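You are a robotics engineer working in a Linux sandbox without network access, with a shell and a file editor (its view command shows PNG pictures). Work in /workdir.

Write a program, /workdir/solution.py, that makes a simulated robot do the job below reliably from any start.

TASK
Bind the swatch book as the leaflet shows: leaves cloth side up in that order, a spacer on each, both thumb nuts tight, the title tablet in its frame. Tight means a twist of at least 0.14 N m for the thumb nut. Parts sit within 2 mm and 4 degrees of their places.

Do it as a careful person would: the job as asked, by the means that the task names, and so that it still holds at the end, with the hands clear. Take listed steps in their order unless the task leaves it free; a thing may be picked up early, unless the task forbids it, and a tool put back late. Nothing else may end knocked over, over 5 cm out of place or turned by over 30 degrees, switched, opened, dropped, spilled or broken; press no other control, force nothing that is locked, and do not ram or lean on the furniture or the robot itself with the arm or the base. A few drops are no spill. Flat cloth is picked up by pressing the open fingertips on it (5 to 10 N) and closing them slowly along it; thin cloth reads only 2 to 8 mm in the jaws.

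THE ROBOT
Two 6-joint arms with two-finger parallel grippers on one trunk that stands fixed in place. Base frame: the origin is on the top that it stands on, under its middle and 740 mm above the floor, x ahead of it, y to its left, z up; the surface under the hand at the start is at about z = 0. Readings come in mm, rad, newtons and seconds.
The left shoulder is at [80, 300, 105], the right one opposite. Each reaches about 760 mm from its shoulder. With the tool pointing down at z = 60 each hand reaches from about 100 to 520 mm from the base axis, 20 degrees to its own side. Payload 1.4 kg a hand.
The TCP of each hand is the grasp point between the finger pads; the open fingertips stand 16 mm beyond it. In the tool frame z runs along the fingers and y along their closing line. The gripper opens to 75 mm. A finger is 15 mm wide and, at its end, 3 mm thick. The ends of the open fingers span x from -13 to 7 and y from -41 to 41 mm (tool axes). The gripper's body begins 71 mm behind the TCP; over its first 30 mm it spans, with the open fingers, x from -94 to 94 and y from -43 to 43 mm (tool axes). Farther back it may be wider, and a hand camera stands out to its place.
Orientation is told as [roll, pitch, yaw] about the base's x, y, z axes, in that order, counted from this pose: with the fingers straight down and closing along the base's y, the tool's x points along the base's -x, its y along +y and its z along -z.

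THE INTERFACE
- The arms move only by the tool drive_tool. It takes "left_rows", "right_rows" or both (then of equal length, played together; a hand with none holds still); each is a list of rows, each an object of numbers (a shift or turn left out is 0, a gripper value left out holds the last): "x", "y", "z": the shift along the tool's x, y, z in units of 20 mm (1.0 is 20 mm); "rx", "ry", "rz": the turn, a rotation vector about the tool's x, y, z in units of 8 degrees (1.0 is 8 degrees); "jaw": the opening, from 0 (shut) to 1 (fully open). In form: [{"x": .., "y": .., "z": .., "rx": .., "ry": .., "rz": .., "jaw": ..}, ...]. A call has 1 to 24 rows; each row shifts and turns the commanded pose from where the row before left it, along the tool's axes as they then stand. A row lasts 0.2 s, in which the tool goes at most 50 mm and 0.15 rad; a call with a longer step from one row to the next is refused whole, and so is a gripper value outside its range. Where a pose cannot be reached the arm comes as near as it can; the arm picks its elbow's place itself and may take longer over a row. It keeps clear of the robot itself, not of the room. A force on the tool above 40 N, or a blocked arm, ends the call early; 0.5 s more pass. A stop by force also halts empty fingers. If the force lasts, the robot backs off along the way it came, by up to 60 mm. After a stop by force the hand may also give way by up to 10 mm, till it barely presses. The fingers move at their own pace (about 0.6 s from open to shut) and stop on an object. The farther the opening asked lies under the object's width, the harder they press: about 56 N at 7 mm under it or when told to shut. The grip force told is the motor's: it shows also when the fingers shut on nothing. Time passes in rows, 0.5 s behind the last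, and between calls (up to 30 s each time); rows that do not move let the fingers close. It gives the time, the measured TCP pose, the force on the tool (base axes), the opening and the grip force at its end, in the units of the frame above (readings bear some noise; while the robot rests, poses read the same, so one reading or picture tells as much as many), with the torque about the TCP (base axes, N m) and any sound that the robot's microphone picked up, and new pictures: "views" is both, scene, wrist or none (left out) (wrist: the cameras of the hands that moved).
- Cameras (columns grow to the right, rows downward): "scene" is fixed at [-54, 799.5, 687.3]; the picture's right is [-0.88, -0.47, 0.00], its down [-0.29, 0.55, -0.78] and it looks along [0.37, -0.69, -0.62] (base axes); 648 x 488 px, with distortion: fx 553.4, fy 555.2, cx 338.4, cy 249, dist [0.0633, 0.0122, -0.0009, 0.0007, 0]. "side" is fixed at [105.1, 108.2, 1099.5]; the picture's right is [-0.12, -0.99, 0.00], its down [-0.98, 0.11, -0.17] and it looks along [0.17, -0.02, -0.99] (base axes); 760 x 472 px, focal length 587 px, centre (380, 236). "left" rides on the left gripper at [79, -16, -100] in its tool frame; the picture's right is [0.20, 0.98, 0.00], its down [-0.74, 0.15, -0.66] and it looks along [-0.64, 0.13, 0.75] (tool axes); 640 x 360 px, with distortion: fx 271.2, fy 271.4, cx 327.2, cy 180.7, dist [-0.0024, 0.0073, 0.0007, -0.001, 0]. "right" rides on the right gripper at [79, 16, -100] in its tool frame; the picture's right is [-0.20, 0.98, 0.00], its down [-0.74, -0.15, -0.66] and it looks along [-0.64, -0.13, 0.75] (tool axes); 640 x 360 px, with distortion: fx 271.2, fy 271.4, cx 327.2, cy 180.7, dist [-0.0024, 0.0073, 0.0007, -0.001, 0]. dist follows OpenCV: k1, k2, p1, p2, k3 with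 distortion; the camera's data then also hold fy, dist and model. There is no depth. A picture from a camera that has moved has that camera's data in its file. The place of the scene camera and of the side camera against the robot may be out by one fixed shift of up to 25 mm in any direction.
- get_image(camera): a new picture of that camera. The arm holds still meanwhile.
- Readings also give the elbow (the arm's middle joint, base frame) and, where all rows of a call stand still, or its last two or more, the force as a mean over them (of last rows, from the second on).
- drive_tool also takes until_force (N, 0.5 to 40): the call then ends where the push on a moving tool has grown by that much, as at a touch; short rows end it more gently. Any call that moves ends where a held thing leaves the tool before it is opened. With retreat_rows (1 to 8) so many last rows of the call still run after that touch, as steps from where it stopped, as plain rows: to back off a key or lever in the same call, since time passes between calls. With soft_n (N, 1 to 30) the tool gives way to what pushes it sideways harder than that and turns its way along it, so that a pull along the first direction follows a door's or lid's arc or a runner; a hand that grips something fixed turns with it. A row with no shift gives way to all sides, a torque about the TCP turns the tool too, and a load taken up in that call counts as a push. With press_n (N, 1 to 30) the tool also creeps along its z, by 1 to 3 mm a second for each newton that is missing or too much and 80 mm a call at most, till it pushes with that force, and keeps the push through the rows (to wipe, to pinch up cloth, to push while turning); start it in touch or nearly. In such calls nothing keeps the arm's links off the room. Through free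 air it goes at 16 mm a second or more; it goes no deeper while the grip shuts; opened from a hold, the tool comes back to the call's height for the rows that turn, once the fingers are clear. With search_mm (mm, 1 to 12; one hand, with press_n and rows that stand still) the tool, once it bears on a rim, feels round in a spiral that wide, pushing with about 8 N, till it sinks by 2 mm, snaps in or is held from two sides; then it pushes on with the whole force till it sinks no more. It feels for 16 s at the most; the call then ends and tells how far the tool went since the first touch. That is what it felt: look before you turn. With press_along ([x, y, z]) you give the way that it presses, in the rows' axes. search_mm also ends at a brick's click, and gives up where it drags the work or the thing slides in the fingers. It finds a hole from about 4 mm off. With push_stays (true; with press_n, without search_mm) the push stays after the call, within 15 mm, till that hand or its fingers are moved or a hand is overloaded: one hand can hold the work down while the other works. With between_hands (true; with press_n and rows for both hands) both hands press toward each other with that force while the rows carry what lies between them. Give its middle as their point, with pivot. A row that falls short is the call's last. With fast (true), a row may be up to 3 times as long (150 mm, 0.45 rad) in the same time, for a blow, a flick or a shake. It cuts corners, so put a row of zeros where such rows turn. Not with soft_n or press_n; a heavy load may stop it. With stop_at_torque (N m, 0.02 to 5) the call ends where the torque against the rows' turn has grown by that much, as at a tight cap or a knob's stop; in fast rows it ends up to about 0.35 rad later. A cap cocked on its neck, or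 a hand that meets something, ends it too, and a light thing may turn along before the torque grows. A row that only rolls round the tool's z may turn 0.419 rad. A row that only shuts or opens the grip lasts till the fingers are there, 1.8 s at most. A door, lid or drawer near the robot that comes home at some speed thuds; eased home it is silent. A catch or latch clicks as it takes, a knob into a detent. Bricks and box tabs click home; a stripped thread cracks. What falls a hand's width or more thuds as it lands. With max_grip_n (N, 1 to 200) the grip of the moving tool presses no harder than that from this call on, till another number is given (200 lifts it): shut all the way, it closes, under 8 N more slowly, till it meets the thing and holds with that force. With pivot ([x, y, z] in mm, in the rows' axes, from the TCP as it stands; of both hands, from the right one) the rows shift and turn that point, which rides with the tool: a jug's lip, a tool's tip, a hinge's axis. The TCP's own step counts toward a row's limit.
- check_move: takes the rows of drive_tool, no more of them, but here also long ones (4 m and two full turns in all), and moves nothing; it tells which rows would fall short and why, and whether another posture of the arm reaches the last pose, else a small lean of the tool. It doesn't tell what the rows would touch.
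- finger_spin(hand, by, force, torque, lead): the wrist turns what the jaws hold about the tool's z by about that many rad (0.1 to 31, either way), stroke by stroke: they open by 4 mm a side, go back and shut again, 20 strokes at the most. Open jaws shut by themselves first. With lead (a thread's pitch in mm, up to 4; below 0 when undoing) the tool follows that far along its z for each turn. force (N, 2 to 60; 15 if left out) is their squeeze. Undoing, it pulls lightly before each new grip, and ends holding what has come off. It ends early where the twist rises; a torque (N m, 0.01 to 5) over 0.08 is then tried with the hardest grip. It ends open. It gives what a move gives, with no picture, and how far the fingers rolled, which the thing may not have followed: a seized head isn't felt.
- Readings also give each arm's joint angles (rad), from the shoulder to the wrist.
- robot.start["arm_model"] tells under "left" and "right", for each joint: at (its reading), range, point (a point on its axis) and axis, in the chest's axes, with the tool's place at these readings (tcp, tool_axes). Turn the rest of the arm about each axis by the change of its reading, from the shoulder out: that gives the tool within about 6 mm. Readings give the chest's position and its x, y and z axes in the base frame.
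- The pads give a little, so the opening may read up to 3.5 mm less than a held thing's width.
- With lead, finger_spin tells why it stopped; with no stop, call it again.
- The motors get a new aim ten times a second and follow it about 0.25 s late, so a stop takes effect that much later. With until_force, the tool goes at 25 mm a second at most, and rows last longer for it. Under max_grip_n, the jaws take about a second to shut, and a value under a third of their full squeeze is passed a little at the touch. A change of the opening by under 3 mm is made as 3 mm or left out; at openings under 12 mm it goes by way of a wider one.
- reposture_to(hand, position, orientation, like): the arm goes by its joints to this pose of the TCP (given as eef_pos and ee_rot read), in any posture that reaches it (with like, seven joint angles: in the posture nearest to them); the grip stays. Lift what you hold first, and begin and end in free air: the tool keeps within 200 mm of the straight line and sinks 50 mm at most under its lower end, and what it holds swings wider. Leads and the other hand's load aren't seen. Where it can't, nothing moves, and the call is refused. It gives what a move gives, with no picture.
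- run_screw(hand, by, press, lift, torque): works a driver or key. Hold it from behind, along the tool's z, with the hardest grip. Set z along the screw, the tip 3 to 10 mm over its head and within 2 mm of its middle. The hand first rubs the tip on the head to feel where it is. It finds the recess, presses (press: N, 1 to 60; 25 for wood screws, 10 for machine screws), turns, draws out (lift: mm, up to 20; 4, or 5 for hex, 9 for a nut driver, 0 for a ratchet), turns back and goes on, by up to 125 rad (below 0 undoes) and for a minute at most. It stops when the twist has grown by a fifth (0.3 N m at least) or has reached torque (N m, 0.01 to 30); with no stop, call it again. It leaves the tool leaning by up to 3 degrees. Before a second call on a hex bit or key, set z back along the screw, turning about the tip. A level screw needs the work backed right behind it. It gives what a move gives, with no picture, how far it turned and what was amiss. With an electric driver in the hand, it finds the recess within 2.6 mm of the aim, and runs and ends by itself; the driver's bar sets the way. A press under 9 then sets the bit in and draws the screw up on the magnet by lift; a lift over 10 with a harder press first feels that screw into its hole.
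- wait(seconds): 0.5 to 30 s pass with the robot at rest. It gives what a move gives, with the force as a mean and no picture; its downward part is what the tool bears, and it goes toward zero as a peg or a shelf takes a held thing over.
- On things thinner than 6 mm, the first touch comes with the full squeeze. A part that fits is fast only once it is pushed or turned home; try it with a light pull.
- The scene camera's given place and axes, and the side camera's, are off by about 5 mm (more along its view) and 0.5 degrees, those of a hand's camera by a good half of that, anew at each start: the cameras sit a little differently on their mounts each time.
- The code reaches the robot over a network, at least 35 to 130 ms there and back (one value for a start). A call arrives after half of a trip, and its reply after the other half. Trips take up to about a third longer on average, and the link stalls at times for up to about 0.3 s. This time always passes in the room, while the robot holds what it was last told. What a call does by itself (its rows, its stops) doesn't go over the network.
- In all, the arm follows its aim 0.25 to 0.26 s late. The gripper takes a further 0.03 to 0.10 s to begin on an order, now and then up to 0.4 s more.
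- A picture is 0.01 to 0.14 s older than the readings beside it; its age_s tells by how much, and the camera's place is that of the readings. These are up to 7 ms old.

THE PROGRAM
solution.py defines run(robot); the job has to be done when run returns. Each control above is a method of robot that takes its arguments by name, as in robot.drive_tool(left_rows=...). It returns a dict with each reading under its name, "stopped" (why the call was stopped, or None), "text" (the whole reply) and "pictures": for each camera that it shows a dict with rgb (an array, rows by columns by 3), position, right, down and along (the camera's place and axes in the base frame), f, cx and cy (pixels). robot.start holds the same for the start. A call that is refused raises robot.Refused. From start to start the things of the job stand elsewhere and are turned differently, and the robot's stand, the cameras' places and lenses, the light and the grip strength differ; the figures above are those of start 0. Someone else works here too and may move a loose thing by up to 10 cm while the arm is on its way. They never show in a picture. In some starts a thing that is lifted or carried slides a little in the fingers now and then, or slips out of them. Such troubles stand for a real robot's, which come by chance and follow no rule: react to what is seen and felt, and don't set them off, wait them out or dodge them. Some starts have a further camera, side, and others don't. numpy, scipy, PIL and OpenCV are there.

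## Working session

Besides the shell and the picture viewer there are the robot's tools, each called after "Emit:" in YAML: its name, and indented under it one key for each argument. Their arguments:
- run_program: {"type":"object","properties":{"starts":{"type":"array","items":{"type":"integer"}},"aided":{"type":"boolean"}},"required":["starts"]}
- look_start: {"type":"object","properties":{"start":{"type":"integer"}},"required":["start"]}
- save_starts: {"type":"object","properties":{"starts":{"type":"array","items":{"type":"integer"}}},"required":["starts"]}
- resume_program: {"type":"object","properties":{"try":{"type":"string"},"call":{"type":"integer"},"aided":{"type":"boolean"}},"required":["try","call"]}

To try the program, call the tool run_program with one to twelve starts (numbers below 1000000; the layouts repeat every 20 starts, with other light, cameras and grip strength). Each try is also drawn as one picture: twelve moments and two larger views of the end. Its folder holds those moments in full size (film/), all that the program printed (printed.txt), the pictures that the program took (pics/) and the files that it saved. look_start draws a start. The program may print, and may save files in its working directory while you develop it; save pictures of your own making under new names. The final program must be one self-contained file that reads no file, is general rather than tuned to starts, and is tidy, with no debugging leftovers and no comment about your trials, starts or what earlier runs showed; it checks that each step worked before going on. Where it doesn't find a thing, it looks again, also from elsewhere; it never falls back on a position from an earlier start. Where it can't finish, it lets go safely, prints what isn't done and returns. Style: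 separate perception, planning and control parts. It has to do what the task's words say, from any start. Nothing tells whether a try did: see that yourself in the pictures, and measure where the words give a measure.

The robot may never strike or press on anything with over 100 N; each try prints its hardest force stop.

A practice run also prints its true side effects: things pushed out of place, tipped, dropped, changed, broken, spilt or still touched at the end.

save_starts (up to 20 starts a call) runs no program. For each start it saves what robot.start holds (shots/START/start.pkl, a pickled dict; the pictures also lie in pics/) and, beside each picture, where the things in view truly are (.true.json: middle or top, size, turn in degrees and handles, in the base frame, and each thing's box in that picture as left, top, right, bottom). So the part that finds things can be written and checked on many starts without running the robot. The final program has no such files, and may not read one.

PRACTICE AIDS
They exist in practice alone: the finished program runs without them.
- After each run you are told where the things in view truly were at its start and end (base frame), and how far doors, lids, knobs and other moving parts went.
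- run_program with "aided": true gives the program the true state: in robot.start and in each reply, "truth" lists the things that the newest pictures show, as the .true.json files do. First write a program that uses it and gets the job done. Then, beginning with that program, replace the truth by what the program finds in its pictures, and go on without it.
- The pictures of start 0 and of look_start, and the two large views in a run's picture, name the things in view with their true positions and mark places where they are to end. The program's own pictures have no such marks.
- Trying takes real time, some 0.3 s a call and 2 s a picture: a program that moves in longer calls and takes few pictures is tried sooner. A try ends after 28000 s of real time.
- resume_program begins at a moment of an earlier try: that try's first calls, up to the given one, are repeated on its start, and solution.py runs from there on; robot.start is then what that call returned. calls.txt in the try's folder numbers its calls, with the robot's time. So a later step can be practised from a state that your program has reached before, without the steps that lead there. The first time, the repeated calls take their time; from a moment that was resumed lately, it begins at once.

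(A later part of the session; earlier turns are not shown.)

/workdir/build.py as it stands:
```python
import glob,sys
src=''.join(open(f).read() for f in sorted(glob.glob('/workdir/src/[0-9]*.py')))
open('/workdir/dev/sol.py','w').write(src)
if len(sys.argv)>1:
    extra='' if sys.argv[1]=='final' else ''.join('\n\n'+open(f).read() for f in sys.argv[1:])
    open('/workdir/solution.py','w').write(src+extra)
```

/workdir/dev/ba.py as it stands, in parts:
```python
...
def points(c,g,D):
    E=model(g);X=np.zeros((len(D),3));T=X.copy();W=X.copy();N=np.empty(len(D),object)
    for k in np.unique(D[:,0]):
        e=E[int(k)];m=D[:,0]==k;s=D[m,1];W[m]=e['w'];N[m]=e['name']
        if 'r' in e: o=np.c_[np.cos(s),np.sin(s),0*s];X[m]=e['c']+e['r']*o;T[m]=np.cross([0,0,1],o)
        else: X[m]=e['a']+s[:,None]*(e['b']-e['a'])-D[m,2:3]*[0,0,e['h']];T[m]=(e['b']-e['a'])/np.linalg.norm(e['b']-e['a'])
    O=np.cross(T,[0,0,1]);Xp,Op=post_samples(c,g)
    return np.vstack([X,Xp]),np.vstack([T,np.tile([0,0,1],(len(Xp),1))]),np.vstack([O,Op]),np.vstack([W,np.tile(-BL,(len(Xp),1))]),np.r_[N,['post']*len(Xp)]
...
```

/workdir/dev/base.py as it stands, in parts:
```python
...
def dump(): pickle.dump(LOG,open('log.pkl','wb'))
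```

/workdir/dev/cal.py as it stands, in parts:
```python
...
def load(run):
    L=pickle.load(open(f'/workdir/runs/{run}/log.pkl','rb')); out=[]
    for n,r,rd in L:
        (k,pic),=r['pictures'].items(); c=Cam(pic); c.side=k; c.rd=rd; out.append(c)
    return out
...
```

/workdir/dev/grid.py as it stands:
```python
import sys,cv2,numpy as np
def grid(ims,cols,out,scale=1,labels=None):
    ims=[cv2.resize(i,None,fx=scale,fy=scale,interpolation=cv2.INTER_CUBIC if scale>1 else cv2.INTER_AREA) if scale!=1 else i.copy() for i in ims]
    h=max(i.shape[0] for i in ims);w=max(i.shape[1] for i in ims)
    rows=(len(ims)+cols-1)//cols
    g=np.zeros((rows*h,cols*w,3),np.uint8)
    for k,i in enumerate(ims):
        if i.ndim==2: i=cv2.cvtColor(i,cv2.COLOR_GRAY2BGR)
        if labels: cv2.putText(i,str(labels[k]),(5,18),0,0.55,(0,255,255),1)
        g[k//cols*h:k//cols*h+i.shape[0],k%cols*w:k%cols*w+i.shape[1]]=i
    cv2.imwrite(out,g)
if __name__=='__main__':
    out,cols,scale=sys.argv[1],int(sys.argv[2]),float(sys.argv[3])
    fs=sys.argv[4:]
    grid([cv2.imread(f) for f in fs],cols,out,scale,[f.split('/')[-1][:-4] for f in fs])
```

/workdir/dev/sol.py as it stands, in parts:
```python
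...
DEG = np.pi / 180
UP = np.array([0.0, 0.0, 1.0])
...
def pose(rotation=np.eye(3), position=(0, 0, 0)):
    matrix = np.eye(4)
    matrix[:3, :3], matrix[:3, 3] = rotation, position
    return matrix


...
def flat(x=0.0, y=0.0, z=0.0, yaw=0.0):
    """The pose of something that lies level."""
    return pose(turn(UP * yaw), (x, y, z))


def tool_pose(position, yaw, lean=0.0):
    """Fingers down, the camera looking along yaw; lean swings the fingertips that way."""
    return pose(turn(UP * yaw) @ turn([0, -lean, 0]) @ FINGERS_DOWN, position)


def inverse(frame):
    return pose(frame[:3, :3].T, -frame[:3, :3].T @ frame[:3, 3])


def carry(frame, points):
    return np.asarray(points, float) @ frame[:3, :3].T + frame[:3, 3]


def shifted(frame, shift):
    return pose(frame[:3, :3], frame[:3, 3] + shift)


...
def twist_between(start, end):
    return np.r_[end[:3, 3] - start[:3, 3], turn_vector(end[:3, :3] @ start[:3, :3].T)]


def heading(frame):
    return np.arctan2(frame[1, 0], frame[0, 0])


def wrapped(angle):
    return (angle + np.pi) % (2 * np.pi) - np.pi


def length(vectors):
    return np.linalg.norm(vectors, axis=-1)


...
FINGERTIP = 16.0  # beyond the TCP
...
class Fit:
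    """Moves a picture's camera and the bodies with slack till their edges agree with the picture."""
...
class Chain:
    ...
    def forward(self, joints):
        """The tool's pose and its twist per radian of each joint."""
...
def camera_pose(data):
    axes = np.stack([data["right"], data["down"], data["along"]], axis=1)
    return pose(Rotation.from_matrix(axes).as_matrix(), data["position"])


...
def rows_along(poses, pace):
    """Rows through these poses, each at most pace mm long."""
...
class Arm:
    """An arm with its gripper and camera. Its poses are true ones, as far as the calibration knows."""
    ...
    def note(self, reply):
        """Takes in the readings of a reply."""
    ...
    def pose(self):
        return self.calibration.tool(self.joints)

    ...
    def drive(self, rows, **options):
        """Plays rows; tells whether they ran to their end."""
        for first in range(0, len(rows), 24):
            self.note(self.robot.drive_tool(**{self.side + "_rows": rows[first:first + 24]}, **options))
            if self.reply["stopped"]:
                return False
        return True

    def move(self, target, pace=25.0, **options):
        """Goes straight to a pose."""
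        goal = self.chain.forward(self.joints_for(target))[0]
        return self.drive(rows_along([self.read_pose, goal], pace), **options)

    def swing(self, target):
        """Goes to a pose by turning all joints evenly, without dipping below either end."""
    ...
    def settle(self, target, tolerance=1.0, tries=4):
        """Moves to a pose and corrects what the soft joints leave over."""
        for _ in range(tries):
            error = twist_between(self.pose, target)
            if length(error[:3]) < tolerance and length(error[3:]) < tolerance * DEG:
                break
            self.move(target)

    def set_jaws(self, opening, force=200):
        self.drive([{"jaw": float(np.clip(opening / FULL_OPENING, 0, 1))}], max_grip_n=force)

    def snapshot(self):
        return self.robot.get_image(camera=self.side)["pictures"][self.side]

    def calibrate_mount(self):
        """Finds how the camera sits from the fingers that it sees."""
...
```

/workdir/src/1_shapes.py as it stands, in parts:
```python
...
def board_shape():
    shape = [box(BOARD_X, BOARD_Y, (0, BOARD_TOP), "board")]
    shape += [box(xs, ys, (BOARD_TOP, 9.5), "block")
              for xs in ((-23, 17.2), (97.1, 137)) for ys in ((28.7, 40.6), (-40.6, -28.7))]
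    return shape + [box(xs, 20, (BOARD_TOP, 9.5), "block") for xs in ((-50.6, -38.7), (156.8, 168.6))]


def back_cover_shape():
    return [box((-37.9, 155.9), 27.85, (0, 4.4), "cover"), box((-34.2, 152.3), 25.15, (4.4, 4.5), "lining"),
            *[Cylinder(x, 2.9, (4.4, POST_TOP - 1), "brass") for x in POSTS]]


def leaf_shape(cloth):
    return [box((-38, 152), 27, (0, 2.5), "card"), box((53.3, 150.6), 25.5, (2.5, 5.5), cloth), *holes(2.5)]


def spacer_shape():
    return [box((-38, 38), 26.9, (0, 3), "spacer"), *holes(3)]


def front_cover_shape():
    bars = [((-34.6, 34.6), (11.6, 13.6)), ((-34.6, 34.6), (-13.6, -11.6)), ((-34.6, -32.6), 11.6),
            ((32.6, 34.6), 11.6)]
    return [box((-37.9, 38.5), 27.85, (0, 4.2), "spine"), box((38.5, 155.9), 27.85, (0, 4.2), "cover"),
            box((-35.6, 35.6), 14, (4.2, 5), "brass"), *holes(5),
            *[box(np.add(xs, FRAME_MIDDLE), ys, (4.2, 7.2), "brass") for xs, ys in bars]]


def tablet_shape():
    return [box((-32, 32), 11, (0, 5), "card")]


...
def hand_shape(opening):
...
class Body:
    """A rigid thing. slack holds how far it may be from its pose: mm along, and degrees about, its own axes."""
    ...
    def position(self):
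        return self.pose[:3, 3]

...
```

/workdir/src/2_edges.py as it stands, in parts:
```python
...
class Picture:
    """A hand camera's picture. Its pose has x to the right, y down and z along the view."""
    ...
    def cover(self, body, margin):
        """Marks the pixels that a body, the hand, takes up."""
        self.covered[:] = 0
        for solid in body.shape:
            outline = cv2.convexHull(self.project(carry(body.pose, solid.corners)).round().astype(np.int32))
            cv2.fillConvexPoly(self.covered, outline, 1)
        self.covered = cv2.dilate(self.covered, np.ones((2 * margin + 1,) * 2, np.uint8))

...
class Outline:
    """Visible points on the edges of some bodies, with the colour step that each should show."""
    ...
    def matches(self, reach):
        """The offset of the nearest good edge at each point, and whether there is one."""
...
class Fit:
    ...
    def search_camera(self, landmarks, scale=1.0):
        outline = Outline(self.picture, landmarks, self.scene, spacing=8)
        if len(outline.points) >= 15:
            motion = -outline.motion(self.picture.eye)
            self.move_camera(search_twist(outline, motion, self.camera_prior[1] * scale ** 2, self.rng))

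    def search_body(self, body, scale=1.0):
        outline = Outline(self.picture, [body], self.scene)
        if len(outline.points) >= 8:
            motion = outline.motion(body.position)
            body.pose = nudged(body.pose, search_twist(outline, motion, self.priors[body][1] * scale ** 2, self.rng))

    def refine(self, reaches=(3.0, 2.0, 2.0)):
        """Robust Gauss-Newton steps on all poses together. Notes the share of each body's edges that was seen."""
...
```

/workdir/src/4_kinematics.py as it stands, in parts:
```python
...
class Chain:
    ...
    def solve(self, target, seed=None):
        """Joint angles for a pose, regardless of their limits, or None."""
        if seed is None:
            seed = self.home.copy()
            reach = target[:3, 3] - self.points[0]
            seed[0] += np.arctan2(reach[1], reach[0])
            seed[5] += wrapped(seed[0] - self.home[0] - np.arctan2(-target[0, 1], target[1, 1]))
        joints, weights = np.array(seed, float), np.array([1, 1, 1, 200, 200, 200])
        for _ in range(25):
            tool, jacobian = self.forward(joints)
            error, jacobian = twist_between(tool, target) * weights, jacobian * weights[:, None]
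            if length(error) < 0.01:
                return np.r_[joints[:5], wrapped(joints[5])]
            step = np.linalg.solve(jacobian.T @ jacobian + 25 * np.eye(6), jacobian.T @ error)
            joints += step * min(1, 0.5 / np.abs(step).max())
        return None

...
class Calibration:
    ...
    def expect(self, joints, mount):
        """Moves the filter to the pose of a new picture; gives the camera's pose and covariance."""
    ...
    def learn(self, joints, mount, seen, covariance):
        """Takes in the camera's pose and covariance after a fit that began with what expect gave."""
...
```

```bash
cd /workdir && python - <<'E'
s=open('src/4_kinematics.py').read()
s=s.replace('''            seed = self.home.copy()
            reach = target[:3, 3] - self.points[0]
            seed[0] += np.arctan2(reach[1], reach[0])
            seed[5] += wrapped(seed[0] - self.home[0] - np.arctan2(-target[0, 1], target[1, 1]))
''','''            reach = target[:3, 3] - self.points[0]
            bearing, yaw = np.arctan2(reach[1], reach[0]), np.arctan2(-target[0, 1], target[1, 1])
            seed = self.home + np.array([bearing, 0, 0, 0, 0, wrapped(yaw - bearing)]) * self.axes[:, 2]
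''')
open('src/4_kinematics.py','w').write(s)
E
cat > dev/logproxy.py <<'E'
import pickle as _pk
np.set_printoptions(precision=2,suppress=True,linewidth=220)
class Proxy:
    def __init__(s,robot): s._r=robot; s.start=robot.start; s.n=0; s.Refused=robot.Refused
    def __getattr__(s,k):
        f=getattr(s._r,k)
        def call(**kw):
            s.n+=1; r=f(**kw)
            if r.get('stopped'): print('   STOPPED',s.n,k,r['stopped'])
            return r
        return call
def overlay(pic,bodies,scene=None,k=2,gamma=0.7):
    im=np.clip((pic.rgb[...,::-1]/255)**gamma*255,0,255).astype(np.uint8)
    im=cv2.resize(im,None,fx=k,fy=k,interpolation=cv2.INTER_CUBIC)
    o=Outline(pic,bodies,scene or bodies)
    if len(o.points):
        off,f=o.matches(2.0)
        for p,a,b in zip(o.pixels,off,f):
            cv2.circle(im,tuple(np.round(((p+.5)*k-.5)*16).astype(int)),16,(0,255,0) if b and abs(a)<1 else (0,255,255) if b else (0,0,255),-1,cv2.LINE_AA,4)
    return im
def tw(a,b): return twist_between(a,b)*[1,1,1,57.3,57.3,57.3]
def scene_of(by):
    book=flat(330,by+57,0,-90*DEG)
    S=((1,1,.15),(.15,.15,.5))
    B=[Body('board',board_shape(),book),Body('back',back_cover_shape(),shifted(book,UP*6),((.4,.4,.05),(.05,.05,.2)))]
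    for c,dy in dict(yellow=215,purple=305,blue=395,red=-305,green=-395).items(): B.append(Body(c,leaf_shape(c),flat(353,by+dy,14),S))
    B.append(Body('front',front_cover_shape(),flat(353,by-215,14),S))
    for dy in (160,270,380,-270,-380): B.append(Body('spacer',spacer_shape(),flat(255,by+dy,14,-90*DEG),S))
    B.append(Body('tablet',tablet_shape(),flat(455,by+80,14,-90*DEG),S))
    return B
E
cat > dev/x1.py <<'E'
DATA=[]
def look(arm,B,focus=(),tag=''):
    prior,cov=arm.calibration.expect(arm.joints,arm.mount)
    data=arm.snapshot();pic=Picture(data,prior)
    pic.cover(Body('hand',hand_shape(arm.opening),prior@inverse(arm.mount)),3)
    if arm.load: arm.load.pose=prior@inverse(arm.mount)@arm.grip
    before={b:b.pose for b in B}
    f=Fit(pic,cov,B);marks=[b for b in B if not b.held and b not in focus]
    if cov[3,3]+cov[4,4]>(1*DEG)**2: f.search_camera(marks);f.search_camera(marks,0.3)
    else: f.search_camera(marks)
    for b in focus: f.search_body(b)
    f.refine()
    arm.calibration.learn(arm.joints,arm.mount,pic.pose,f.covariance)
    cv2.imwrite('o%03d.jpg'%arm.robot.n,overlay(pic,B))
    DATA.append((arm.robot.n,data,pic.pose,arm.mount,arm.opening,arm.joints,[(b.name,b.pose,b.slack,b.held) for b in B]))
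    print('look',arm.robot.n,tag,'innov',tw(prior,pic.pose),'sd',np.sqrt(np.diag(f.covariance))*[1,1,1,57,57,57],{b.name:(f.count[b],round(float(f.support[b]),2)) for b in B if f.count[b]>25})
    for b in B:
        if b.held:
            g=arm.mount@inverse(pic.pose)@b.pose;print('    grip change',tw(arm.grip,g));arm.grip=g;b.pose=arm.pose@g
        elif b in focus: print('    ',b.name,'moved',tw(before[b],b.pose));b.pose=flat(*b.position[:2],before[b][2,3],heading(b.pose))
        else: b.pose=before[b]
def st(arm,tag,target):
    r=arm.reply;k=arm.side;print(arm.robot.n,tag,'err',tw(target,arm.pose),'F',r[k+'_contact_force'],'w',arm.opening,r[k+'_grasp_force'])
def pick(arm,B,b,gx,depth,yaw=0,force=30,width=54):
    G=lambda h:tool_pose(carry(b.pose,[gx,0,FINGERTIP-depth+h]),heading(b.pose)+yaw)
    arm.swing(G(70));arm.set_jaws(width+18);arm.move(G(40));look(arm,B,[b],'hover')
    arm.settle(G(14),1.0);st(arm,'low',G(14));look(arm,B,[b],'low')
    arm.move(G(0),8);st(arm,'down',G(0));arm.settle(G(0),0.8,2);st(arm,'down',G(0));look(arm,B,[b],'down')
    arm.set_jaws(0,force);st(arm,'shut',G(0))
    arm.load,arm.grip,b.held,b.slack=b,inverse(G(0))@b.pose,True,((1.5,.7,1.5),(1.5,2,1))
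    arm.move(G(20),10);arm.move(G(70));st(arm,'up',G(70));look(arm,B,[b],'held')
def insert(arm,B,b,z):
    back=B[1];T=lambda h:flat(*back.position[:2],h,heading(back.pose))@inverse(arm.grip)
    arm.swing(T(85));arm.move(T(62));look(arm,B,[b],'over');
    for h in (57,53):
        arm.move(T(h));st(arm,'h%d'%h,T(h))
    for i in range(3):
        look(arm,B,[b],'near');st(arm,'near',T(53))
        e=tw(T(53),arm.pose)
        if length(e[:2])<.6 and abs(e[5])<.6: break
        arm.move(T(53))
    arm.move(T(42),4);st(arm,'in',T(42));look(arm,B,[b],'in')
    arm.move(T(z+4),8);st(arm,'bottom',T(z+4));look(arm,B,[b],'bottom')
    arm.set_jaws(70);arm.load=None;b.held=False;b.pose=flat(*back.position[:2],z,heading(back.pose));b.slack=((.5,.5,.3),(.3,.3,.6))
    arm.move(shifted(arm.pose,UP*60));look(arm,B,[b,back],'after')
def run(robot):
    robot=Proxy(robot);B=scene_of(90);N={b.name:b for b in B}
    arm=Arm(robot,'left');m=arm.mount;arm.calibrate_mount();print('mount',tw(m,arm.mount))
    try:
        for p,y in (((330,200,150),0),((300,150,150),-60),((330,150,100),-90),((300,380,120),20)):
            arm.swing(tool_pose(p,y*DEG));look(arm,B);print(arm.calibration.state*np.r_[[57.3]*6,[1]*6,[57.3]*3,1,1,1,[57.3]*3])
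        pick(arm,B,N['yellow'],5,3);insert(arm,B,N['yellow'],10.5)
        pick(arm,B,B[8],0,3);insert(arm,B,B[8],13)
        b=N['purple'];pick(arm,B,b,5,3)
        spot=flat(240,100,6,-90*DEG);T=lambda h:shifted(spot,UP*h)@inverse(arm.grip)
        arm.swing(T(70));arm.move(T(20));look(arm,B,[b]);arm.move(T(3.5),8);st(arm,'put',T(3.5));arm.set_jaws(72)
        arm.load=None;b.held=False;b.pose=spot;b.slack=((2,2,.15),(.15,.15,1.5));arm.move(shifted(arm.pose,UP*60))
        pick(arm,B,b,5,1);insert(arm,B,b,16)
    finally:
        _pk.dump(DATA,open('data.pkl','wb'));arm.robot=None;_pk.dump(dict(cal=(arm.calibration.state,arm.calibration.covariance,arm.calibration.last_fix),mount=arm.mount),open('state.pkl','wb'))
E
python build.py dev/logproxy.py dev/x1.py
```

```text
(no output)
```

Emit:
run_program:
  starts: [0]
  aided: true

```text
start 0: the program ran to its end; ended at 118 s after 124 calls; force stops 0; side effects: none; picture: runs/007_start0/film.png
truly, at the start (base frame, mm): red swatch leaf middle [410.0, -215.0, 17.0], turned 0.0 degrees; card spacer middle [255.0, 470.0, 16.0], turned -90.0 degrees; yellow swatch leaf middle [410.0, 305.0, 17.0], turned 0.0 degrees; card spacer middle [255.0, 360.0, 16.0], turned -90.0 degrees; green swatch leaf middle [410.0, -305.0, 17.0], turned 0.0 degrees; card spacer middle [255.0, 250.0, 16.0], turned -90.0 degrees; blue swatch leaf middle [410.0, 485.0, 17.0], turned 0.0 degrees; card spacer middle [255.0, -180.0, 16.0], turned -90.0 degrees; purple swatch leaf middle [410.0, 395.0, 17.0], turned 0.0 degrees; card spacer middle [255.0, -290.0, 16.0], turned -90.0 degrees; front cover middle [412.0, -125.0, 18.0], turned 0.0 degrees; title tablet middle [455.0, 170.0, 17.0], turned -90.0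 degrees; thumb nut middle [472.0, 90.0, 13.0], turned 7.0 degrees; thumb nut middle [391.0, 118.0, 13.0], turned 172.0 degrees; binding board middle [370.0, 90.0, 7.0], turned -90.0 degrees; back cover middle [330.0, 88.0, 28.0], turned -90.0 degrees
truly, at the end (base frame, mm): red swatch leaf middle [410.0, -215.0, 17.0], turned 0.0 degrees; card spacer middle [255.0, 470.0, 16.0], turned -90.0 degrees; yellow swatch leaf middle [329.0, 91.0, 13.0], turned -91.0 degrees; card spacer middle [255.0, 360.0, 16.0], turned -90.0 degrees; green swatch leaf middle [410.0, -305.0, 17.0], turned 0.0 degrees; card spacer middle [330.0, 148.0, 14.0], turned -91.0 degrees; blue swatch leaf middle [410.0, 485.0, 17.0], turned 0.0 degrees; card spacer middle [255.0, -180.0, 16.0], turned -90.0 degrees; purple swatch leaf middle [331.0, 90.0, 18.0], turned -90.0 degrees; card spacer middle [255.0, -290.0, 16.0], turned -90.0 degrees; front cover middle [412.0, -125.0, 18.0], turned 0.0 degrees; title tablet middle [455.0, 170.0, 17.0], turned -90.0 degrees; thumb nut middle [472.0, 90.0, 13.0], turned 7.0 degrees; thumb nut middle [391.0, 118.0, 13.0], turned 172.0 degrees; back cover middle [330.0, 88.0, 28.0], turned -90.0 degrees; binding board middle [370.0, 90.0, 7.0], turned -90.0 degrees
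.2, -1.3, 5.3] w 53.1 27.0
108 up err [ -0.19   0.33 -70.     0.27   0.16   0.  ] F [-1.2, 3.7, -2.6] w 53.1 27.1
look 109 held innov [-0.1  -0.26 -0.24  0.05 -0.13  0.11] sd [0.23 0.34 0.26 0.08 0.06 0.06] {'board': (157, 0.92), 'back': (91, 0.7), 'yellow': (133, 0.97), 'purple': (200, 0.78), 'front': (41, 0.76), 'spacer': (82, 1.0)}
    grip change [-0.85 -0.14  1.76  0.16 -0.23 -0.33]
look 112 over innov [ 0.14 -0.23  0.46 -0.04  0.21 -0.08] sd [0.23 0.26 0.19 0.09 0.05 0.07] {'board': (177, 0.95), 'back': (33, 0.7), 'purple': (200, 0.73), 'spacer': (62, 0.85), 'tablet': (90, 0.98)}
    grip change [-0.04 -0.02 -0.01 -0.16 -0.05 -0.03]
113 h57 err [ 0.05  0.23 -1.27  0.07  0.   -0.17] F [0.6, -1.6, 2.4] w 53.1 27.9
114 h53 err [-0.13  1.15  1.23  0.07  0.01  0.12] F [-0.1, -1.4, 0.2] w 53.1 27.3
look 115 near innov [ 0.   -0.15 -0.1  -0.05  0.01 -0.07] sd [0.2  0.21 0.17 0.07 0.05 0.06] {'board': (168, 0.92), 'back': (31, 0.77), 'purple': (201, 0.8), 'spacer': (53, 0.87), 'tablet': (92, 0.95)}
    grip change [ 0.02 -0.    0.03 -0.01  0.    0.01]
115 near err [-0.22  0.98  1.15  0.04  0.01  0.04] F [-0.1, -1.4, 0.2] w 53.1 27.3
look 117 near innov [ 0.04  0.25  0.13  0.   -0.08  0.  ] sd [0.18 0.18 0.15 0.06 0.04 0.06] {'board': (172, 0.91), 'back': (31, 0.65), 'purple': (200, 0.79), 'spacer': (53, 0.81), 'tablet': (94, 0.94)}
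    grip change [-0.03 -0.01  0.06 -0.28  0.02 -0.01]
117 near err [-0.03  0.29 -0.41 -0.01 -0.31  0.05] F [-1.1, -0.2, 1.2] w 53.1 27.2
118 in err [ 0.63  0.11  0.72 -0.24 -0.09  0.05] F [0.5, -0.4, 0.7] w 53.1 27.4
look 119 in innov [-0.27  0.1   0.02 -0.   -0.04  0.  ] sd [0.17 0.17 0.15 0.07 0.04 0.06] {'board': (187, 0.87), 'back': (47, 0.6), 'purple': (187, 0.81), 'spacer': (51, 0.69), 'tablet': (97, 0.93)}
    grip change [-0.1   0.01 -0.    0.28  0.01 -0.  ]
120 bottom err [-0.04 -0.73 -0.22  0.05  0.34  0.02] F [1.3, 0.5, 0.6] w 53.1 27.6
look 121 bottom innov [ 0.21  0.93 -0.1   0.02 -0.03  0.08] sd [0.12 0.13 0.13 0.06 0.03 0.05] {'board': (220, 0.97), 'back': (56, 0.7), 'purple': (179, 0.82), 'spacer': (50, 0.52), 'tablet': (102, 0.92)}
    grip change [ 0.06  0.03 -0.14  0.12  0.1  -0.06]
look 124 after innov [-0.06 -0.55 -0.1  -0.02 -0.09  0.1 ] sd [0.22 0.24 0.18 0.07 0.05 0.06] {'board': (240, 0.83), 'back': (56, 0.84), 'yellow': (38, 0.79), 'purple': (195, 0.94), 'spacer': (44, 0.8), 'tablet': (84, 0.99)}
     back moved [ 0.45 -0.08 -0.   -0.   -0.01 -0.06]
     purple moved [ 0.49 -0.15 -0.01  0.04 -0.01  0.19]
```

```bash
cd /workdir && sed -e "s/{'board.*//" runs/007_start0/printed.txt | cut -c1-150 | head -100; ls runs/007_start0
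```

```text
mount [ 1.11  0.73 -0.98 -0.1  -0.12 -0.01]
look 6  innov [-4.94 -0.94 -1.05 -2.67 -2.58  1.14] sd [0.26 0.24 0.22 0.03 0.06 0.04] 
[-0.31 -0.84 -0.26 -2.08 -1.71  0.85 -8.27  2.61 -2.18  0.06  0.02  0.01  0.03 -0.05 -0.01 -0.06  0.02 -0.02 -0.03 -0.05  0.01]
look 8  innov [ 0.21 -2.3  -0.15 -0.06  0.05  0.05] sd [0.33 0.27 0.34 0.06 0.07 0.03] 
[ -0.84  -0.2   -0.44  -2.57  -1.75   0.33 -12.7    0.26   0.37  -0.3    0.19  -0.03   0.03  -0.03  -0.02  -0.05  -0.28  -0.02  -0.02   0.02   0.04]
look 10  innov [-0.72 -0.66  0.36  0.18  0.2  -0.19] sd [0.25 0.23 0.19 0.06 0.05 0.06] 
[ -0.57  -0.08  -0.07  -2.94  -1.64   0.51 -12.99   1.35   2.54  -0.63   0.3   -0.04   0.13  -0.08  -0.04  -0.35  -0.3    0.02   0.06   0.07  -0.08]
look 12  innov [ 0.49 -0.27 -0.19 -0.29 -0.26 -0.25] sd [0.44 0.5  0.29 0.07 0.07 0.07] 
[ -0.38  -0.39   0.06  -2.82  -1.74   0.61 -11.33   1.94   1.48  -0.71   0.3   -0.05   0.16  -0.07  -0.04   0.07  -0.19   0.03  -0.17  -0.16  -0.16]
look 16 hover innov [-0.42  0.85  0.23 -0.05 -0.01  0.15] sd [0.2  0.27 0.2  0.04 0.05 0.06] 
     yellow moved [ 0.03  0.17 -0.01 -0.01  0.13 -0.21]
18 low err [-0.11 -0.05  0.43  0.05 -0.06 -0.02] F [-0.6, 0.3, 0.8] w 72.0 0.0
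look 19 low innov [ 0.54  0.31  0.14 -0.11  0.08  0.1 ] sd [0.19 0.25 0.2  0.04 0.06 0.07] 
     yellow moved [-0.01  0.14  0.01 -0.04  0.01 -0.02]
20 down err [-0.16 -0.11 -0.07 -0.05  0.02  0.09] F [1.0, -0.5, 1.0] w 72.0 0.0
20 down err [-0.16 -0.11 -0.07 -0.05  0.02  0.09] F [1.0, -0.5, 1.0] w 72.0 0.0
look 21 down innov [-0.22 -0.32 -0.07  0.08 -0.03  0.1 ] sd [0.18 0.24 0.18 0.04 0.06 0.07] 
     yellow moved [-0.08 -0.13  0.06 -0.03 -0.07  0.19]
22 shut err [-0.25  0.25 -2.19  0.04  0.44 -0.07] F [-0.1, -0.6, 0.1] w 53.1 26.2
24 up err [ -0.14  -0.06 -70.    -0.05   0.11   0.  ] F [5.8, -0.3, 0.7] w 53.1 26.2
look 25 held innov [ 0.21  0.47 -0.21 -0.01  0.01 -0.11] sd [0.25 0.33 0.23 0.05 0.07 0.06] 
    grip change [-0.36 -0.17 -2.26  0.36 -0.9  -0.27]
look 28 over innov [ 0.67 -0.47  0.51  0.21  0.11  0.03] sd [0.25 0.26 0.2  0.09 0.05 0.07] 
    grip change [ 0.17 -0.   -0.16 -0.34  0.14 -0.08]
29 h57 err [-0.08 -1.57  0.53 -0.02 -0.24 -0.24] F [5.4, -2.5, 1.2] w 53.1 26.6
30 h53 err [ 0.57  0.06 -0.36 -0.02 -0.31 -0.07] F [0.1, -1.3, 1.5] w 53.1 26.3
look 31 near innov [-0.19 -0.3  -0.11 -0.04  0.1  -0.08] sd [0.2  0.19 0.16 0.07 0.04 0.06] 
    grip change [ 0.02 -0.01 -0.05  0.07 -0.    0.01]
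31 near err [ 0.24 -0.21 -0.39 -0.04 -0.17 -0.14] F [0.1, -1.3, 1.5] w 53.1 26.3
32 in err [ 0.55 -0.92  0.3   0.25  0.33 -0.17] F [-1.4, 0.2, 0.6] w 53.1 26.6
look 33 in innov [ 0.12  0.19 -0.05  0.05  0.01 -0.02] sd [0.17 0.16 0.14 0.07 0.04 0.05] 
    grip change [ 0.04  0.02 -0.02 -0.17  0.01 -0.01]
34 bottom err [ 0.71  0.07  2.58 -0.13 -0.29  0.14] F [1.9, -2.8, 4.0] w 53.1 26.3
look 35 bottom innov [-0.33  0.34 -0.08  0.03 -0.01  0.03] sd [0.12 0.12 0.12 0.06 0.03 0.05] 
    grip change [ 0.02  0.02 -0.08  0.25  0.07 -0.06]
look 38 after innov [ 0.62  0.24 -0.44  0.02 -0.11  0.08] sd [0.2  0.21 0.16 0.07 0.04 0.05] 
     back moved [-0.54 -0.06  0.    0.    0.    0.18]
     yellow moved [-0.56 -0.12 -0.12  0.37  0.03 -1.08]
look 42 hover innov [-0.58 -0.4   0.37 -0.24 -0.05 -0.19] sd [0.25 0.45 0.34 0.1  0.05 0.06] 
     spacer moved [-0.03  0.42 -0.01 -0.01  0.02 -0.06]
46 low err [ 0.93 -0.8   0.08  0.25  0.03  0.13] F [3.3, -0.7, -0.4] w 70.2 0.0
look 47 low innov [ 0.33  0.48 -0.27 -0.03  0.05  0.15] sd [0.21 0.43 0.29 0.1  0.05 0.08] 
     spacer moved [-0.08 -0.35 -0.01 -0.02  0.01 -0.04]
48 down err [ 1.35  0.25  2.08 -0.29 -0.45  0.04] F [0.6, -0.4, 1.2] w 70.2 0.1
49 down err [ 0.2   0.44 -0.18  0.01  0.23 -0.1 ] F [2.9, -1.1, 1.5] w 70.2 0.0
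look 50 down innov [-0.12 -0.25  0.07  0.05 -0.05 -0.04] sd [0.18 0.39 0.25 0.09 0.05 0.07] 
     spacer moved [-0.05  0.29 -0.02 -0.06  0.04  0.03]
51 shut err [ 0.18  0.21 -0.37  0.06  0.19 -0.17] F [0.0, 0.4, 0.0] w 53.1 27.1
53 up err [ -0.06   0.09 -70.     0.07   0.05   0.  ] F [-1.9, 1.1, -2.3] w 53.1 27.0
look 54 held innov [-0.42  0.27  0.21 -0.13 -0.08  0.12] sd [0.39 0.44 0.44 0.08 0.08 0.07] 
    grip change [-0.22  0.25  0.71 -0.79  0.71 -0.46]
look 57 over innov [0.71 0.78 0.26 0.24 0.1  0.08] sd [0.22 0.21 0.18 0.07 0.04 0.06] 
    grip change [-0.41 -0.3   0.6   0.52 -0.25  0.3 ]
58 h57 err [-0.51  0.22 -1.81  0.22  0.55 -0.47] F [2.0, 0.2, -0.6] w 53.1 27.1
59 h53 err [-0.57 -0.42  0.27 -0.32 -0.1   0.01] F [1.2, -0.3, 0.3] w 53.1 27.5
look 60 near innov [ 0.08 -0.39 -0.12  0.04  0.09 -0.03] sd [0.19 0.16 0.16 0.06 0.04 0.05] 
    grip change [-0.05  0.06 -1.29 -0.08 -2.27 -0.14]
60 near err [-0.59 -0.2   1.39 -2.54 -0.11  0.15] F [1.2, -0.3, 0.3] w 53.1 27.5
look 62 near innov [ 0.02 -0.46 -0.05 -0.03 -0.12 -0.02] sd [0.19 0.16 0.15 0.05 0.04 0.05] 
    grip change [ 0.33 -0.01  0.72 -0.05  2.22  0.09]
62 near err [-0.64  0.08 -0.2   1.71  0.01  0.23] F [-1.7, 1.7, -1.7] w 53.1 27.5
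look 64 near innov [-0.06 -0.68 -0.16 -0.02  0.06 -0.16] sd [0.17 0.15 0.14 0.05 0.04 0.05] 
    grip change [-0.21  0.05 -0.74  0.03 -1.81 -0.09]
64 near err [-0.59 -1.6  -0.25 -1.11  0.05 -0.21] F [2.8, -3.4, 2.0] w 53.1 27.4
66 in err [ 0.72 -0.36  1.97 -0.04 -0.29 -0.07] F [1.9, -1.4, 1.9] w 53.1 27.4
look 67 in innov [-0.04  0.55  0.26 -0.11  0.09  0.12] sd [0.18 0.15 0.14 0.06 0.04 0.05] 
    grip change [ 0.34  0.02  0.44  0.34  1.63 -0.06]
68 bottom err [ 0.05  0.36 -0.43 -0.1  -0.08  0.01] F [4.2, -2.9, 0.2] w 53.1 27.4
look 69 bottom innov [-0.29 -0.61 -0.03  0.14 -0.08 -0.12] sd [0.13 0.12 0.13 0.06 0.03 0.05] 
    grip change [ 0.07 -0.12 -0.6  -0.42 -0.28  0.05]
look 72 after innov [ 0.15 -0.56 -0.28  0.04  0.05 -0.03] sd [0.2  0.21 0.17 0.07 0.04 0.06] 
     back moved [ 0.07  0.41 -0.   -0.    0.    0.03]
     spacer moved [ 0.11  0.79 -0.12  0.15 -0.03 -1.06]
look 76 hover innov [ 0.16 -0.45 -0.29 -0.2  -0.19 -0.06] sd [0.54 0.49 0.28 0.07 0.09 0.1 ] 
     purple moved [ 0.16  0.46  0.01 -0.02 -0.05 -0.16]
79 low err [-0.42  0.18 -0.81 -0.02  0.14  0.12] F [0.5, -0.1, -1.5] w 70.2 0.1
look 80 low innov [ 0.49 -0.26 -0.27 -0.17  0.02  0.03] sd [0.46 0.43 0.26 0.06 0.1  0.11] 
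     purple moved [-0.25  0.06  0.03 -0.04 -0.12  0.12]
81 down err [ 1.35  0.27  3.35  0.02 -0.41  0.02] F [1.4, 0.3, 2.1] w 70.2 0.1
83 down err [-0.37  0.25 -0.54  0.13 -0.    0.14] F [-1.3, -2.1, 0.6] w 70.2 0.0
look 84 down innov [ 0.21 -0.02  0.13 -0.02  0.03 -0.01] sd [0.41 0.38 0.23 0.06 0.09 0.11] 
     purple moved [ 0.14 -0.16  0.02 -0.04 -0.09  0.07]
85 shut err [-0.08  0.24 -2.41  0.08  0.2  -0.16] F [1.0, -0.1, 0.1] w 53.1 27.1
87 up err [  0.07  -0.23 -70.    -0.19  -0.06  -0.  ] F [-4.4, -1.5, -4.3] w 53.1 26.6
look 88 held innov [-0.45  0.11 -0.45 -0.03 -0.17 -0.15] sd [0.37 0.47 0.24 0.07 0.08 0.08] 
    grip change [-0.28 -0.08 -2.07  0.29 -0.66  0.28]
look 91  innov [-0.06 -0.54 -0.12  0.41 -0.09  0.2 ] sd [0.17 0.29 0.16 0.08 0.06 0.09] 
    grip change [ 0.16 -0.02 -0.31 -0.52  0.16 -0.04]
92 put err [ 0.91 -0.95  2.87 -0.16 -0.29  0.05] F [1.8, -2.1, 5.6] w 53.1 26.5
look 98 hover innov [ 0.19  0.28  0.02  0.1  -0.16  0.08] sd [0.15 0.26 0.17 0.06 0.05 0.05] 
     purple moved [ 0.63 -1.1  -0.01  0.02  0.02 -0.12]
100 low err [-0.41 -0.34 -0.5  -0.16  0.05 -0.02] F [0.1, -0.5, 1.0] w 72.3 0.1
look 101 low innov [-0.67 -0.61 -0.15  0.05  0.03 -0.07] sd [0.13 0.21 0.13 0.06 0.05 0.05] 
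     purple moved [ 0.09  0.05 -0.02 -0.08  0.02  0.09]
102 down err [ 0.12  1.06  2.25 -0.12  0.04 -0.17] F [0.4, -0.4, 4.6] w 72.0 0.0
104 down err [ 0.05  0.35  1.63  0.09 -0.55  0.17] F [-0.7, -1.2, 5.1] w 72.0 0.1
look 105 down innov [ 0.2   0.34 -0.   -0.    0.07 -0.05] sd [0.11 0.17 0.11 0.06 0.05 0.05] 
     purple moved [-0.05  0.04 -0.04 -0.06  0.02 -0.03]
106 shut err [-1.37  0.84  2.03 -0.03  0.14  0.05] F [0.2, -1.3, 5.3] w 53.1 27.0
108 up err [ -0.19   0.33 -70.     0.27   0.16   0.  ] F [-1.2, 3.7, -2.6] w 53.1 27.1
calls.txt
data.pkl
film
film.png
o006.jpg
o008.jpg
o010.jpg
o012.jpg
o016.jpg
o019.jpg
o021.jpg
o025.jpg
o028.jpg
o031.jpg
o033.jpg
o035.jpg
o038.jpg
o042.jpg
o047.jpg
o050.jpg
o054.jpg
o057.jpg
o060.jpg
o062.jpg
o064.jpg
o067.jpg
o069.jpg
o072.jpg
o076.jpg
o080.jpg
o084.jpg
o088.jpg
o091.jpg
o098.jpg
o101.jpg
o105.jpg
o109.jpg
o112.jpg
o115.jpg
o117.jpg
o119.jpg
o121.jpg
o124.jpg
pics
printed.txt
solution.py
state.pkl
```

```bash
cd /workdir && python dev/grid.py v/a.png 2 0.75 runs/007_start0/o0{25,31,54,60,72}.jpg runs/007_start0/o124.jpg
```

```text
(no output)
```

View /workdir/v/a.png

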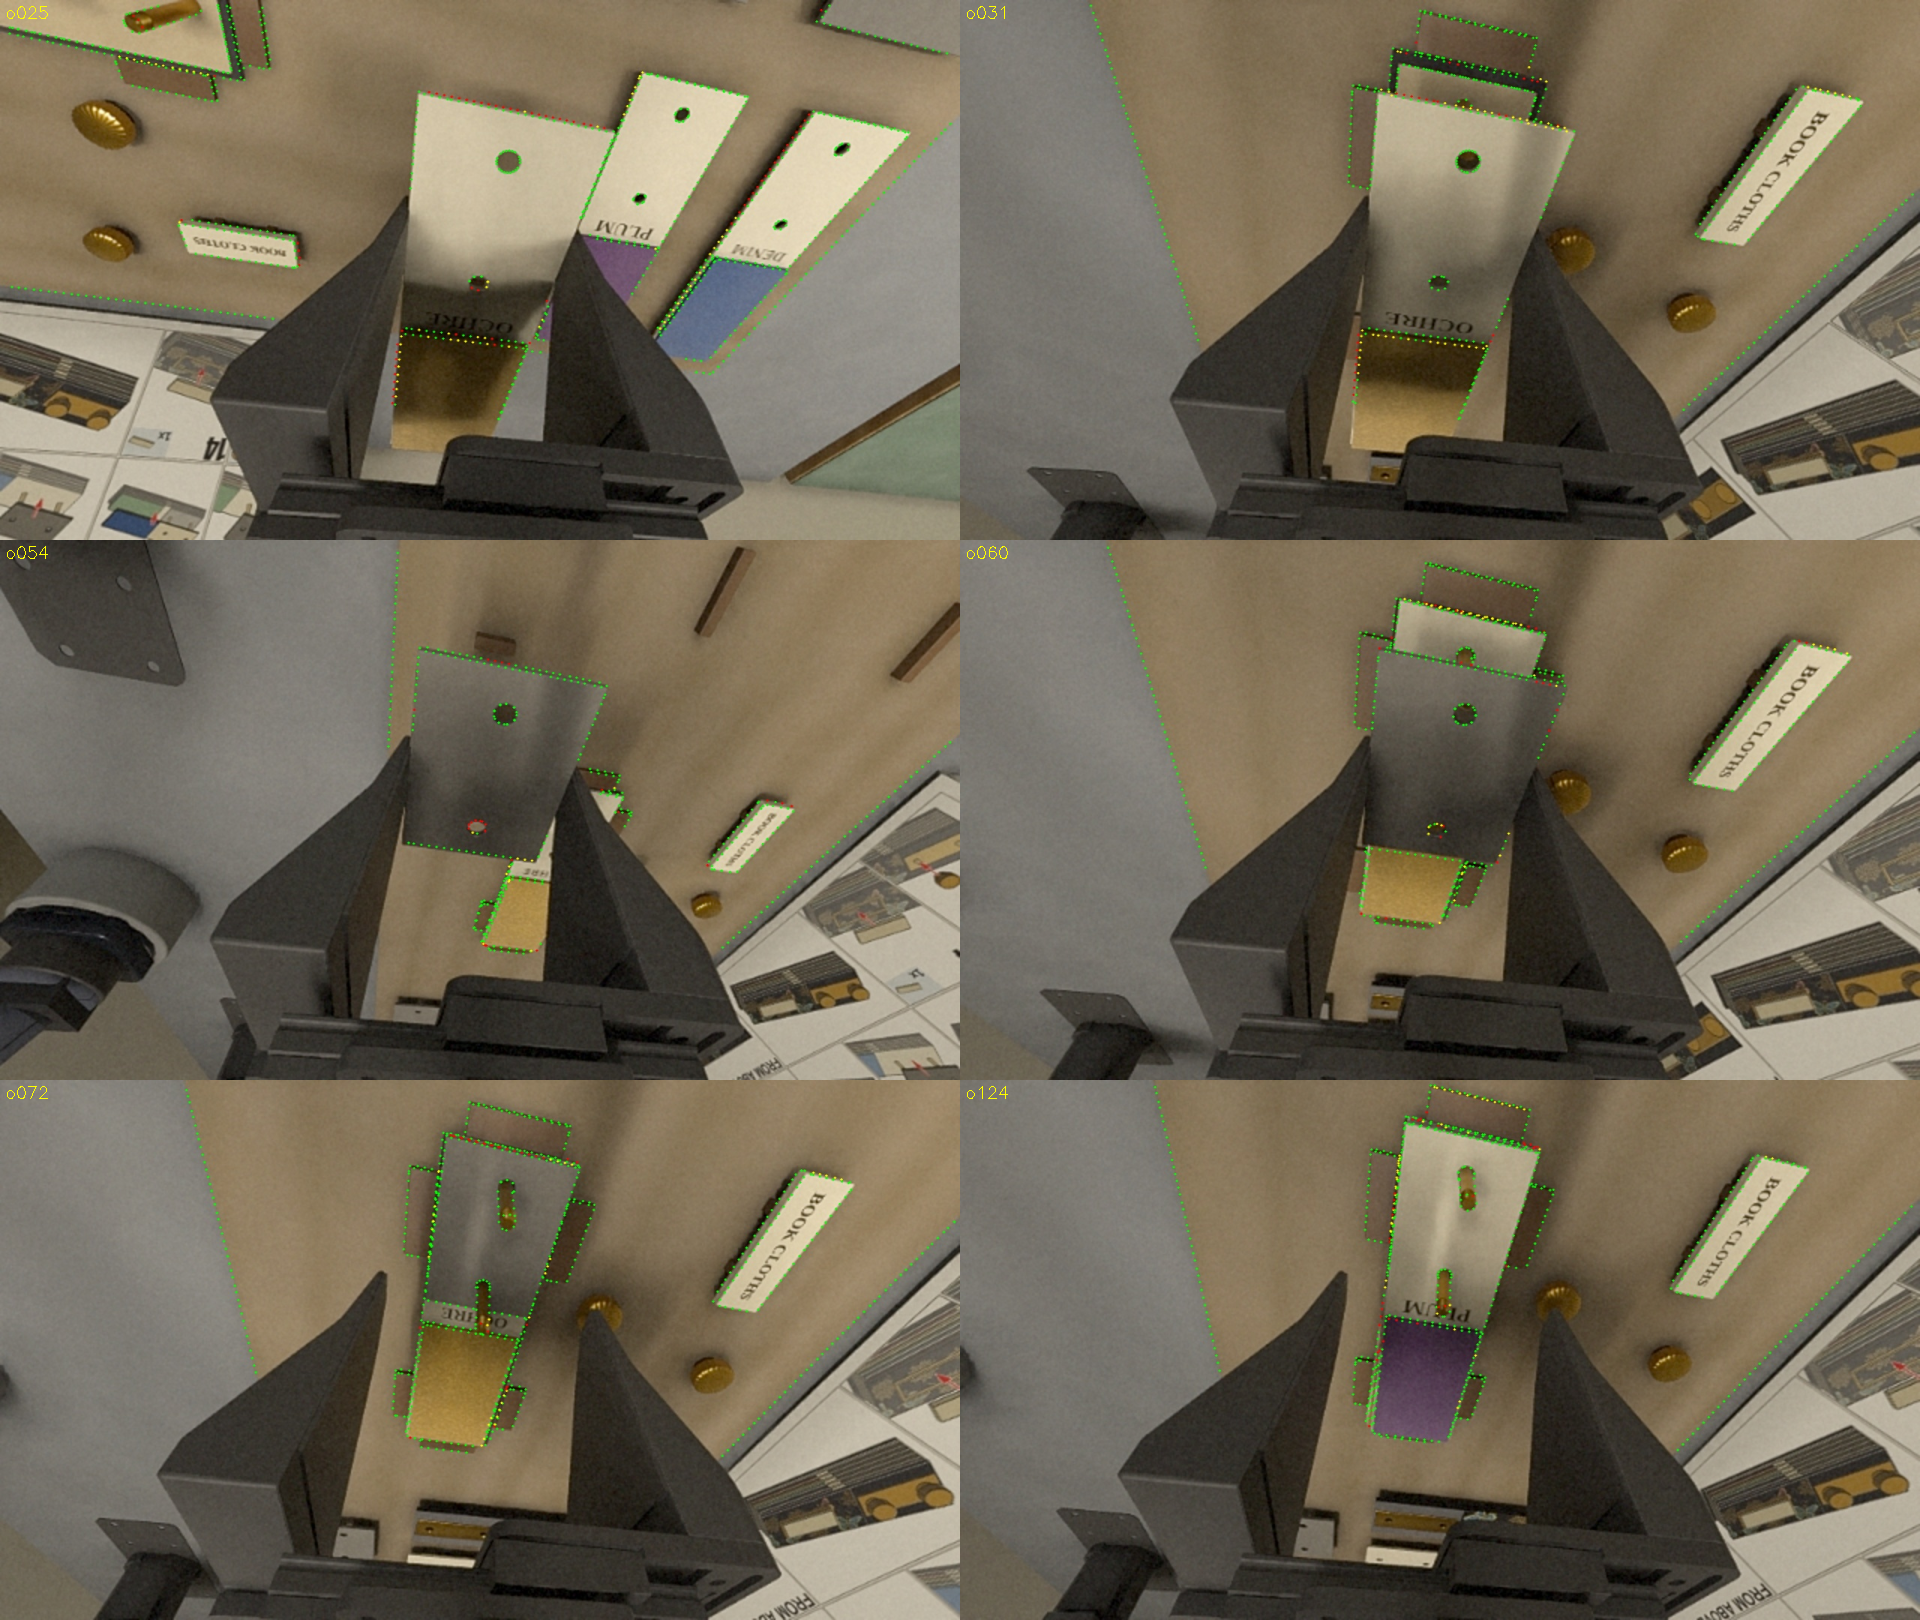

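```bash
cd /workdir/dev && python - <<'E'
from util import *
s=pickle.load(open('/workdir/shots/0/start.pkl','rb'))
class R: start=s
a=Arm(R,'left');m=a.mount
for n,data,P,mount,w,q,B in pickle.load(open('/workdir/runs/007_start0/data.pkl','rb')):
    T=camera_pose(data)@inverse(m);print(n,twist_between(a.chain.forward(q)[0],T)*[1,1,1,57,57,57],data.get('age_s'),end=' | ' if n%2 else '\n')
E
sed -n 15,30p ../runs/007_start0/calls.txt | cut -c1-220
```

```text
6 [-0.24  0.51 -0.23 -0.1  -0.05  0.02] 0.135
8 [ 0.27  0.32  0.04 -0.07  0.09 -0.01] 0.112
10 [ 0.11  0.12 -0.15  0.15  0.08 -0.05] 0.121
12 [-0.15  0.34  0.22 -0.03 -0.08 -0.09] 0.134
16 [ 0.07  0.32 -0.09 -0.01 -0.02 -0.06] 0.124
19 [ 0.22  0.44 -0.02 -0.06 -0.01  0.05] 0.107 | 21 [-0.02  0.35 -0.05 -0.05  0.02  0.05] 0.11 | 25 [ 0.17  0.44  0.02 -0.01 -0.01 -0.04] 0.11 | 28 [ 0.37 -0.28 -0.12  0.07  0.02 -0.04] 0.129
31 [ 0.24 -0.03  0.24  0.08  0.1  -0.03] 0.129 | 33 [ 0.27  0.37 -0.09  0.1   0.12 -0.01] 0.109 | 35 [0.12 0.65 0.17 0.08 0.11 0.08] 0.109 | 38 [0.32 0.56 0.15 0.07 0.07 0.1 ] 0.122
42 [ 0.32  0.1  -0.03  0.03  0.11 -0.02] 0.121
47 [ 0.62  0.06  0.07  0.11  0.09 -0.04] 0.108 | 50 [ 0.51  0.22 -0.21  0.06  0.04  0.05] 0.111
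54 [ 0.21  0.17 -0.13  0.03  0.04 -0.04] 0.127
57 [ 0.45  0.29 -0.22  0.11  0.11 -0.01] 0.107 | 60 [ 0.11  0.1  -0.32  0.09  0.16 -0.01] 0.117
62 [ 0.5   0.14  0.12  0.11  0.01 -0.02] 0.106
64 [ 0.31  0.14 -0.32  0.04  0.09 -0.01] 0.126
67 [0.26 0.23 0.11 0.03 0.09 0.04] 0.136 | 69 [ 0.1   0.13 -0.04  0.12  0.09 -0.04] 0.113 | 72 [ 0.21 -0.26 -0.45  0.13  0.12  0.02] 0.132
76 [ 0.19  0.45  0.11 -0.    0.01  0.03] 0.115
80 [ 0.02  0.29  0.02 -0.03  0.02  0.02] 0.108
84 [ 0.09  0.34  0.05 -0.08 -0.01 -0.04] 0.125
88 [ 0.08  0.96  1.13 -0.04 -0.05 -0.02] 0.134
91 [ 0.27  0.2  -0.42  0.14  0.15 -0.02] 0.11 | 98 [ 0.28  0.13 -0.34  0.07  0.12 -0.02] 0.106
101 [ 0.19  0.31 -0.08  0.12  0.12  0.05] 0.136 | 105 [ 0.09  0.16 -0.14  0.06  0.19 -0.04] 0.116 | 109 [ 0.09 -0.26 -0.44  0.05  0.06 -0.01] 0.132 | 112 [-0.6   0.15 -1.35  0.16  0.18 -0.  ] 0.119
115 [ 0.34 -0.1  -0.28  0.05  0.13  0.02] 0.125 | 117 [ 0.4   0.04 -0.12  0.07  0.06  0.04] 0.122 | 119 [ 0.1   0.24 -0.21  0.08  0.1   0.02] 0.121 | 121 [ 0.19 -0.01 -0.19  0.05  0.1  -0.09] 0.105 | 124 [ 0.4  -0.15 -0.19  0.01  0.11 -0.01] 0.121
15 18.7 s drive_tool
16 18.8 s get_image
17 20.2 s drive_tool
18 21.0 s drive_tool
19 21.1 s get_image
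20 22.3 s drive_tool
21 22.5 s get_image
22 24.4 s drive_tool
23 25.6 s drive_tool
24 26.8 s drive_tool
25 26.9 s get_image
26 30.6 s drive_tool
27 31.4 s drive_tool
28 31.6 s get_image
29 32.7 s drive_tool
30 33.5 s drive_tool
```

```bash
cd /workdir && cat > dev/x2.py <<'E'
def run(robot):
    robot=Proxy(robot);arm=Arm(robot,'left')
    def st(tag,T): print('%-8s'%tag,arm.reply['t'],tw(T,arm.read_pose)[:3],end=' | ')
    for p,y in (((353,395,30),0),((330,100,40),-90)):
        T=tool_pose(p,y*DEG)
        for pace,still in ((8,0),(8,2),(3,0),(3,2),(25,2),(8,0)):
            arm.swing(shifted(T,UP*45));arm.move(shifted(T,UP*14));st('14',shifted(T,UP*14))
            rows=rows_along([arm.read_pose,T],pace)+[{}]*0+[{'x':0}]*still
            arm.drive(rows);st('p%d s%d'%(pace,still),T)
            arm.note(robot.wait(seconds=1));st('wait',T)
            arm.drive([{'x':0}]);st('still',T)
            arm.set_jaws(70,30);st('jaw',T)
            arm.set_jaws(75);st('jaw',T);print()
E
python build.py dev/logproxy.py dev/x2.py
```

```text
(no output)
```

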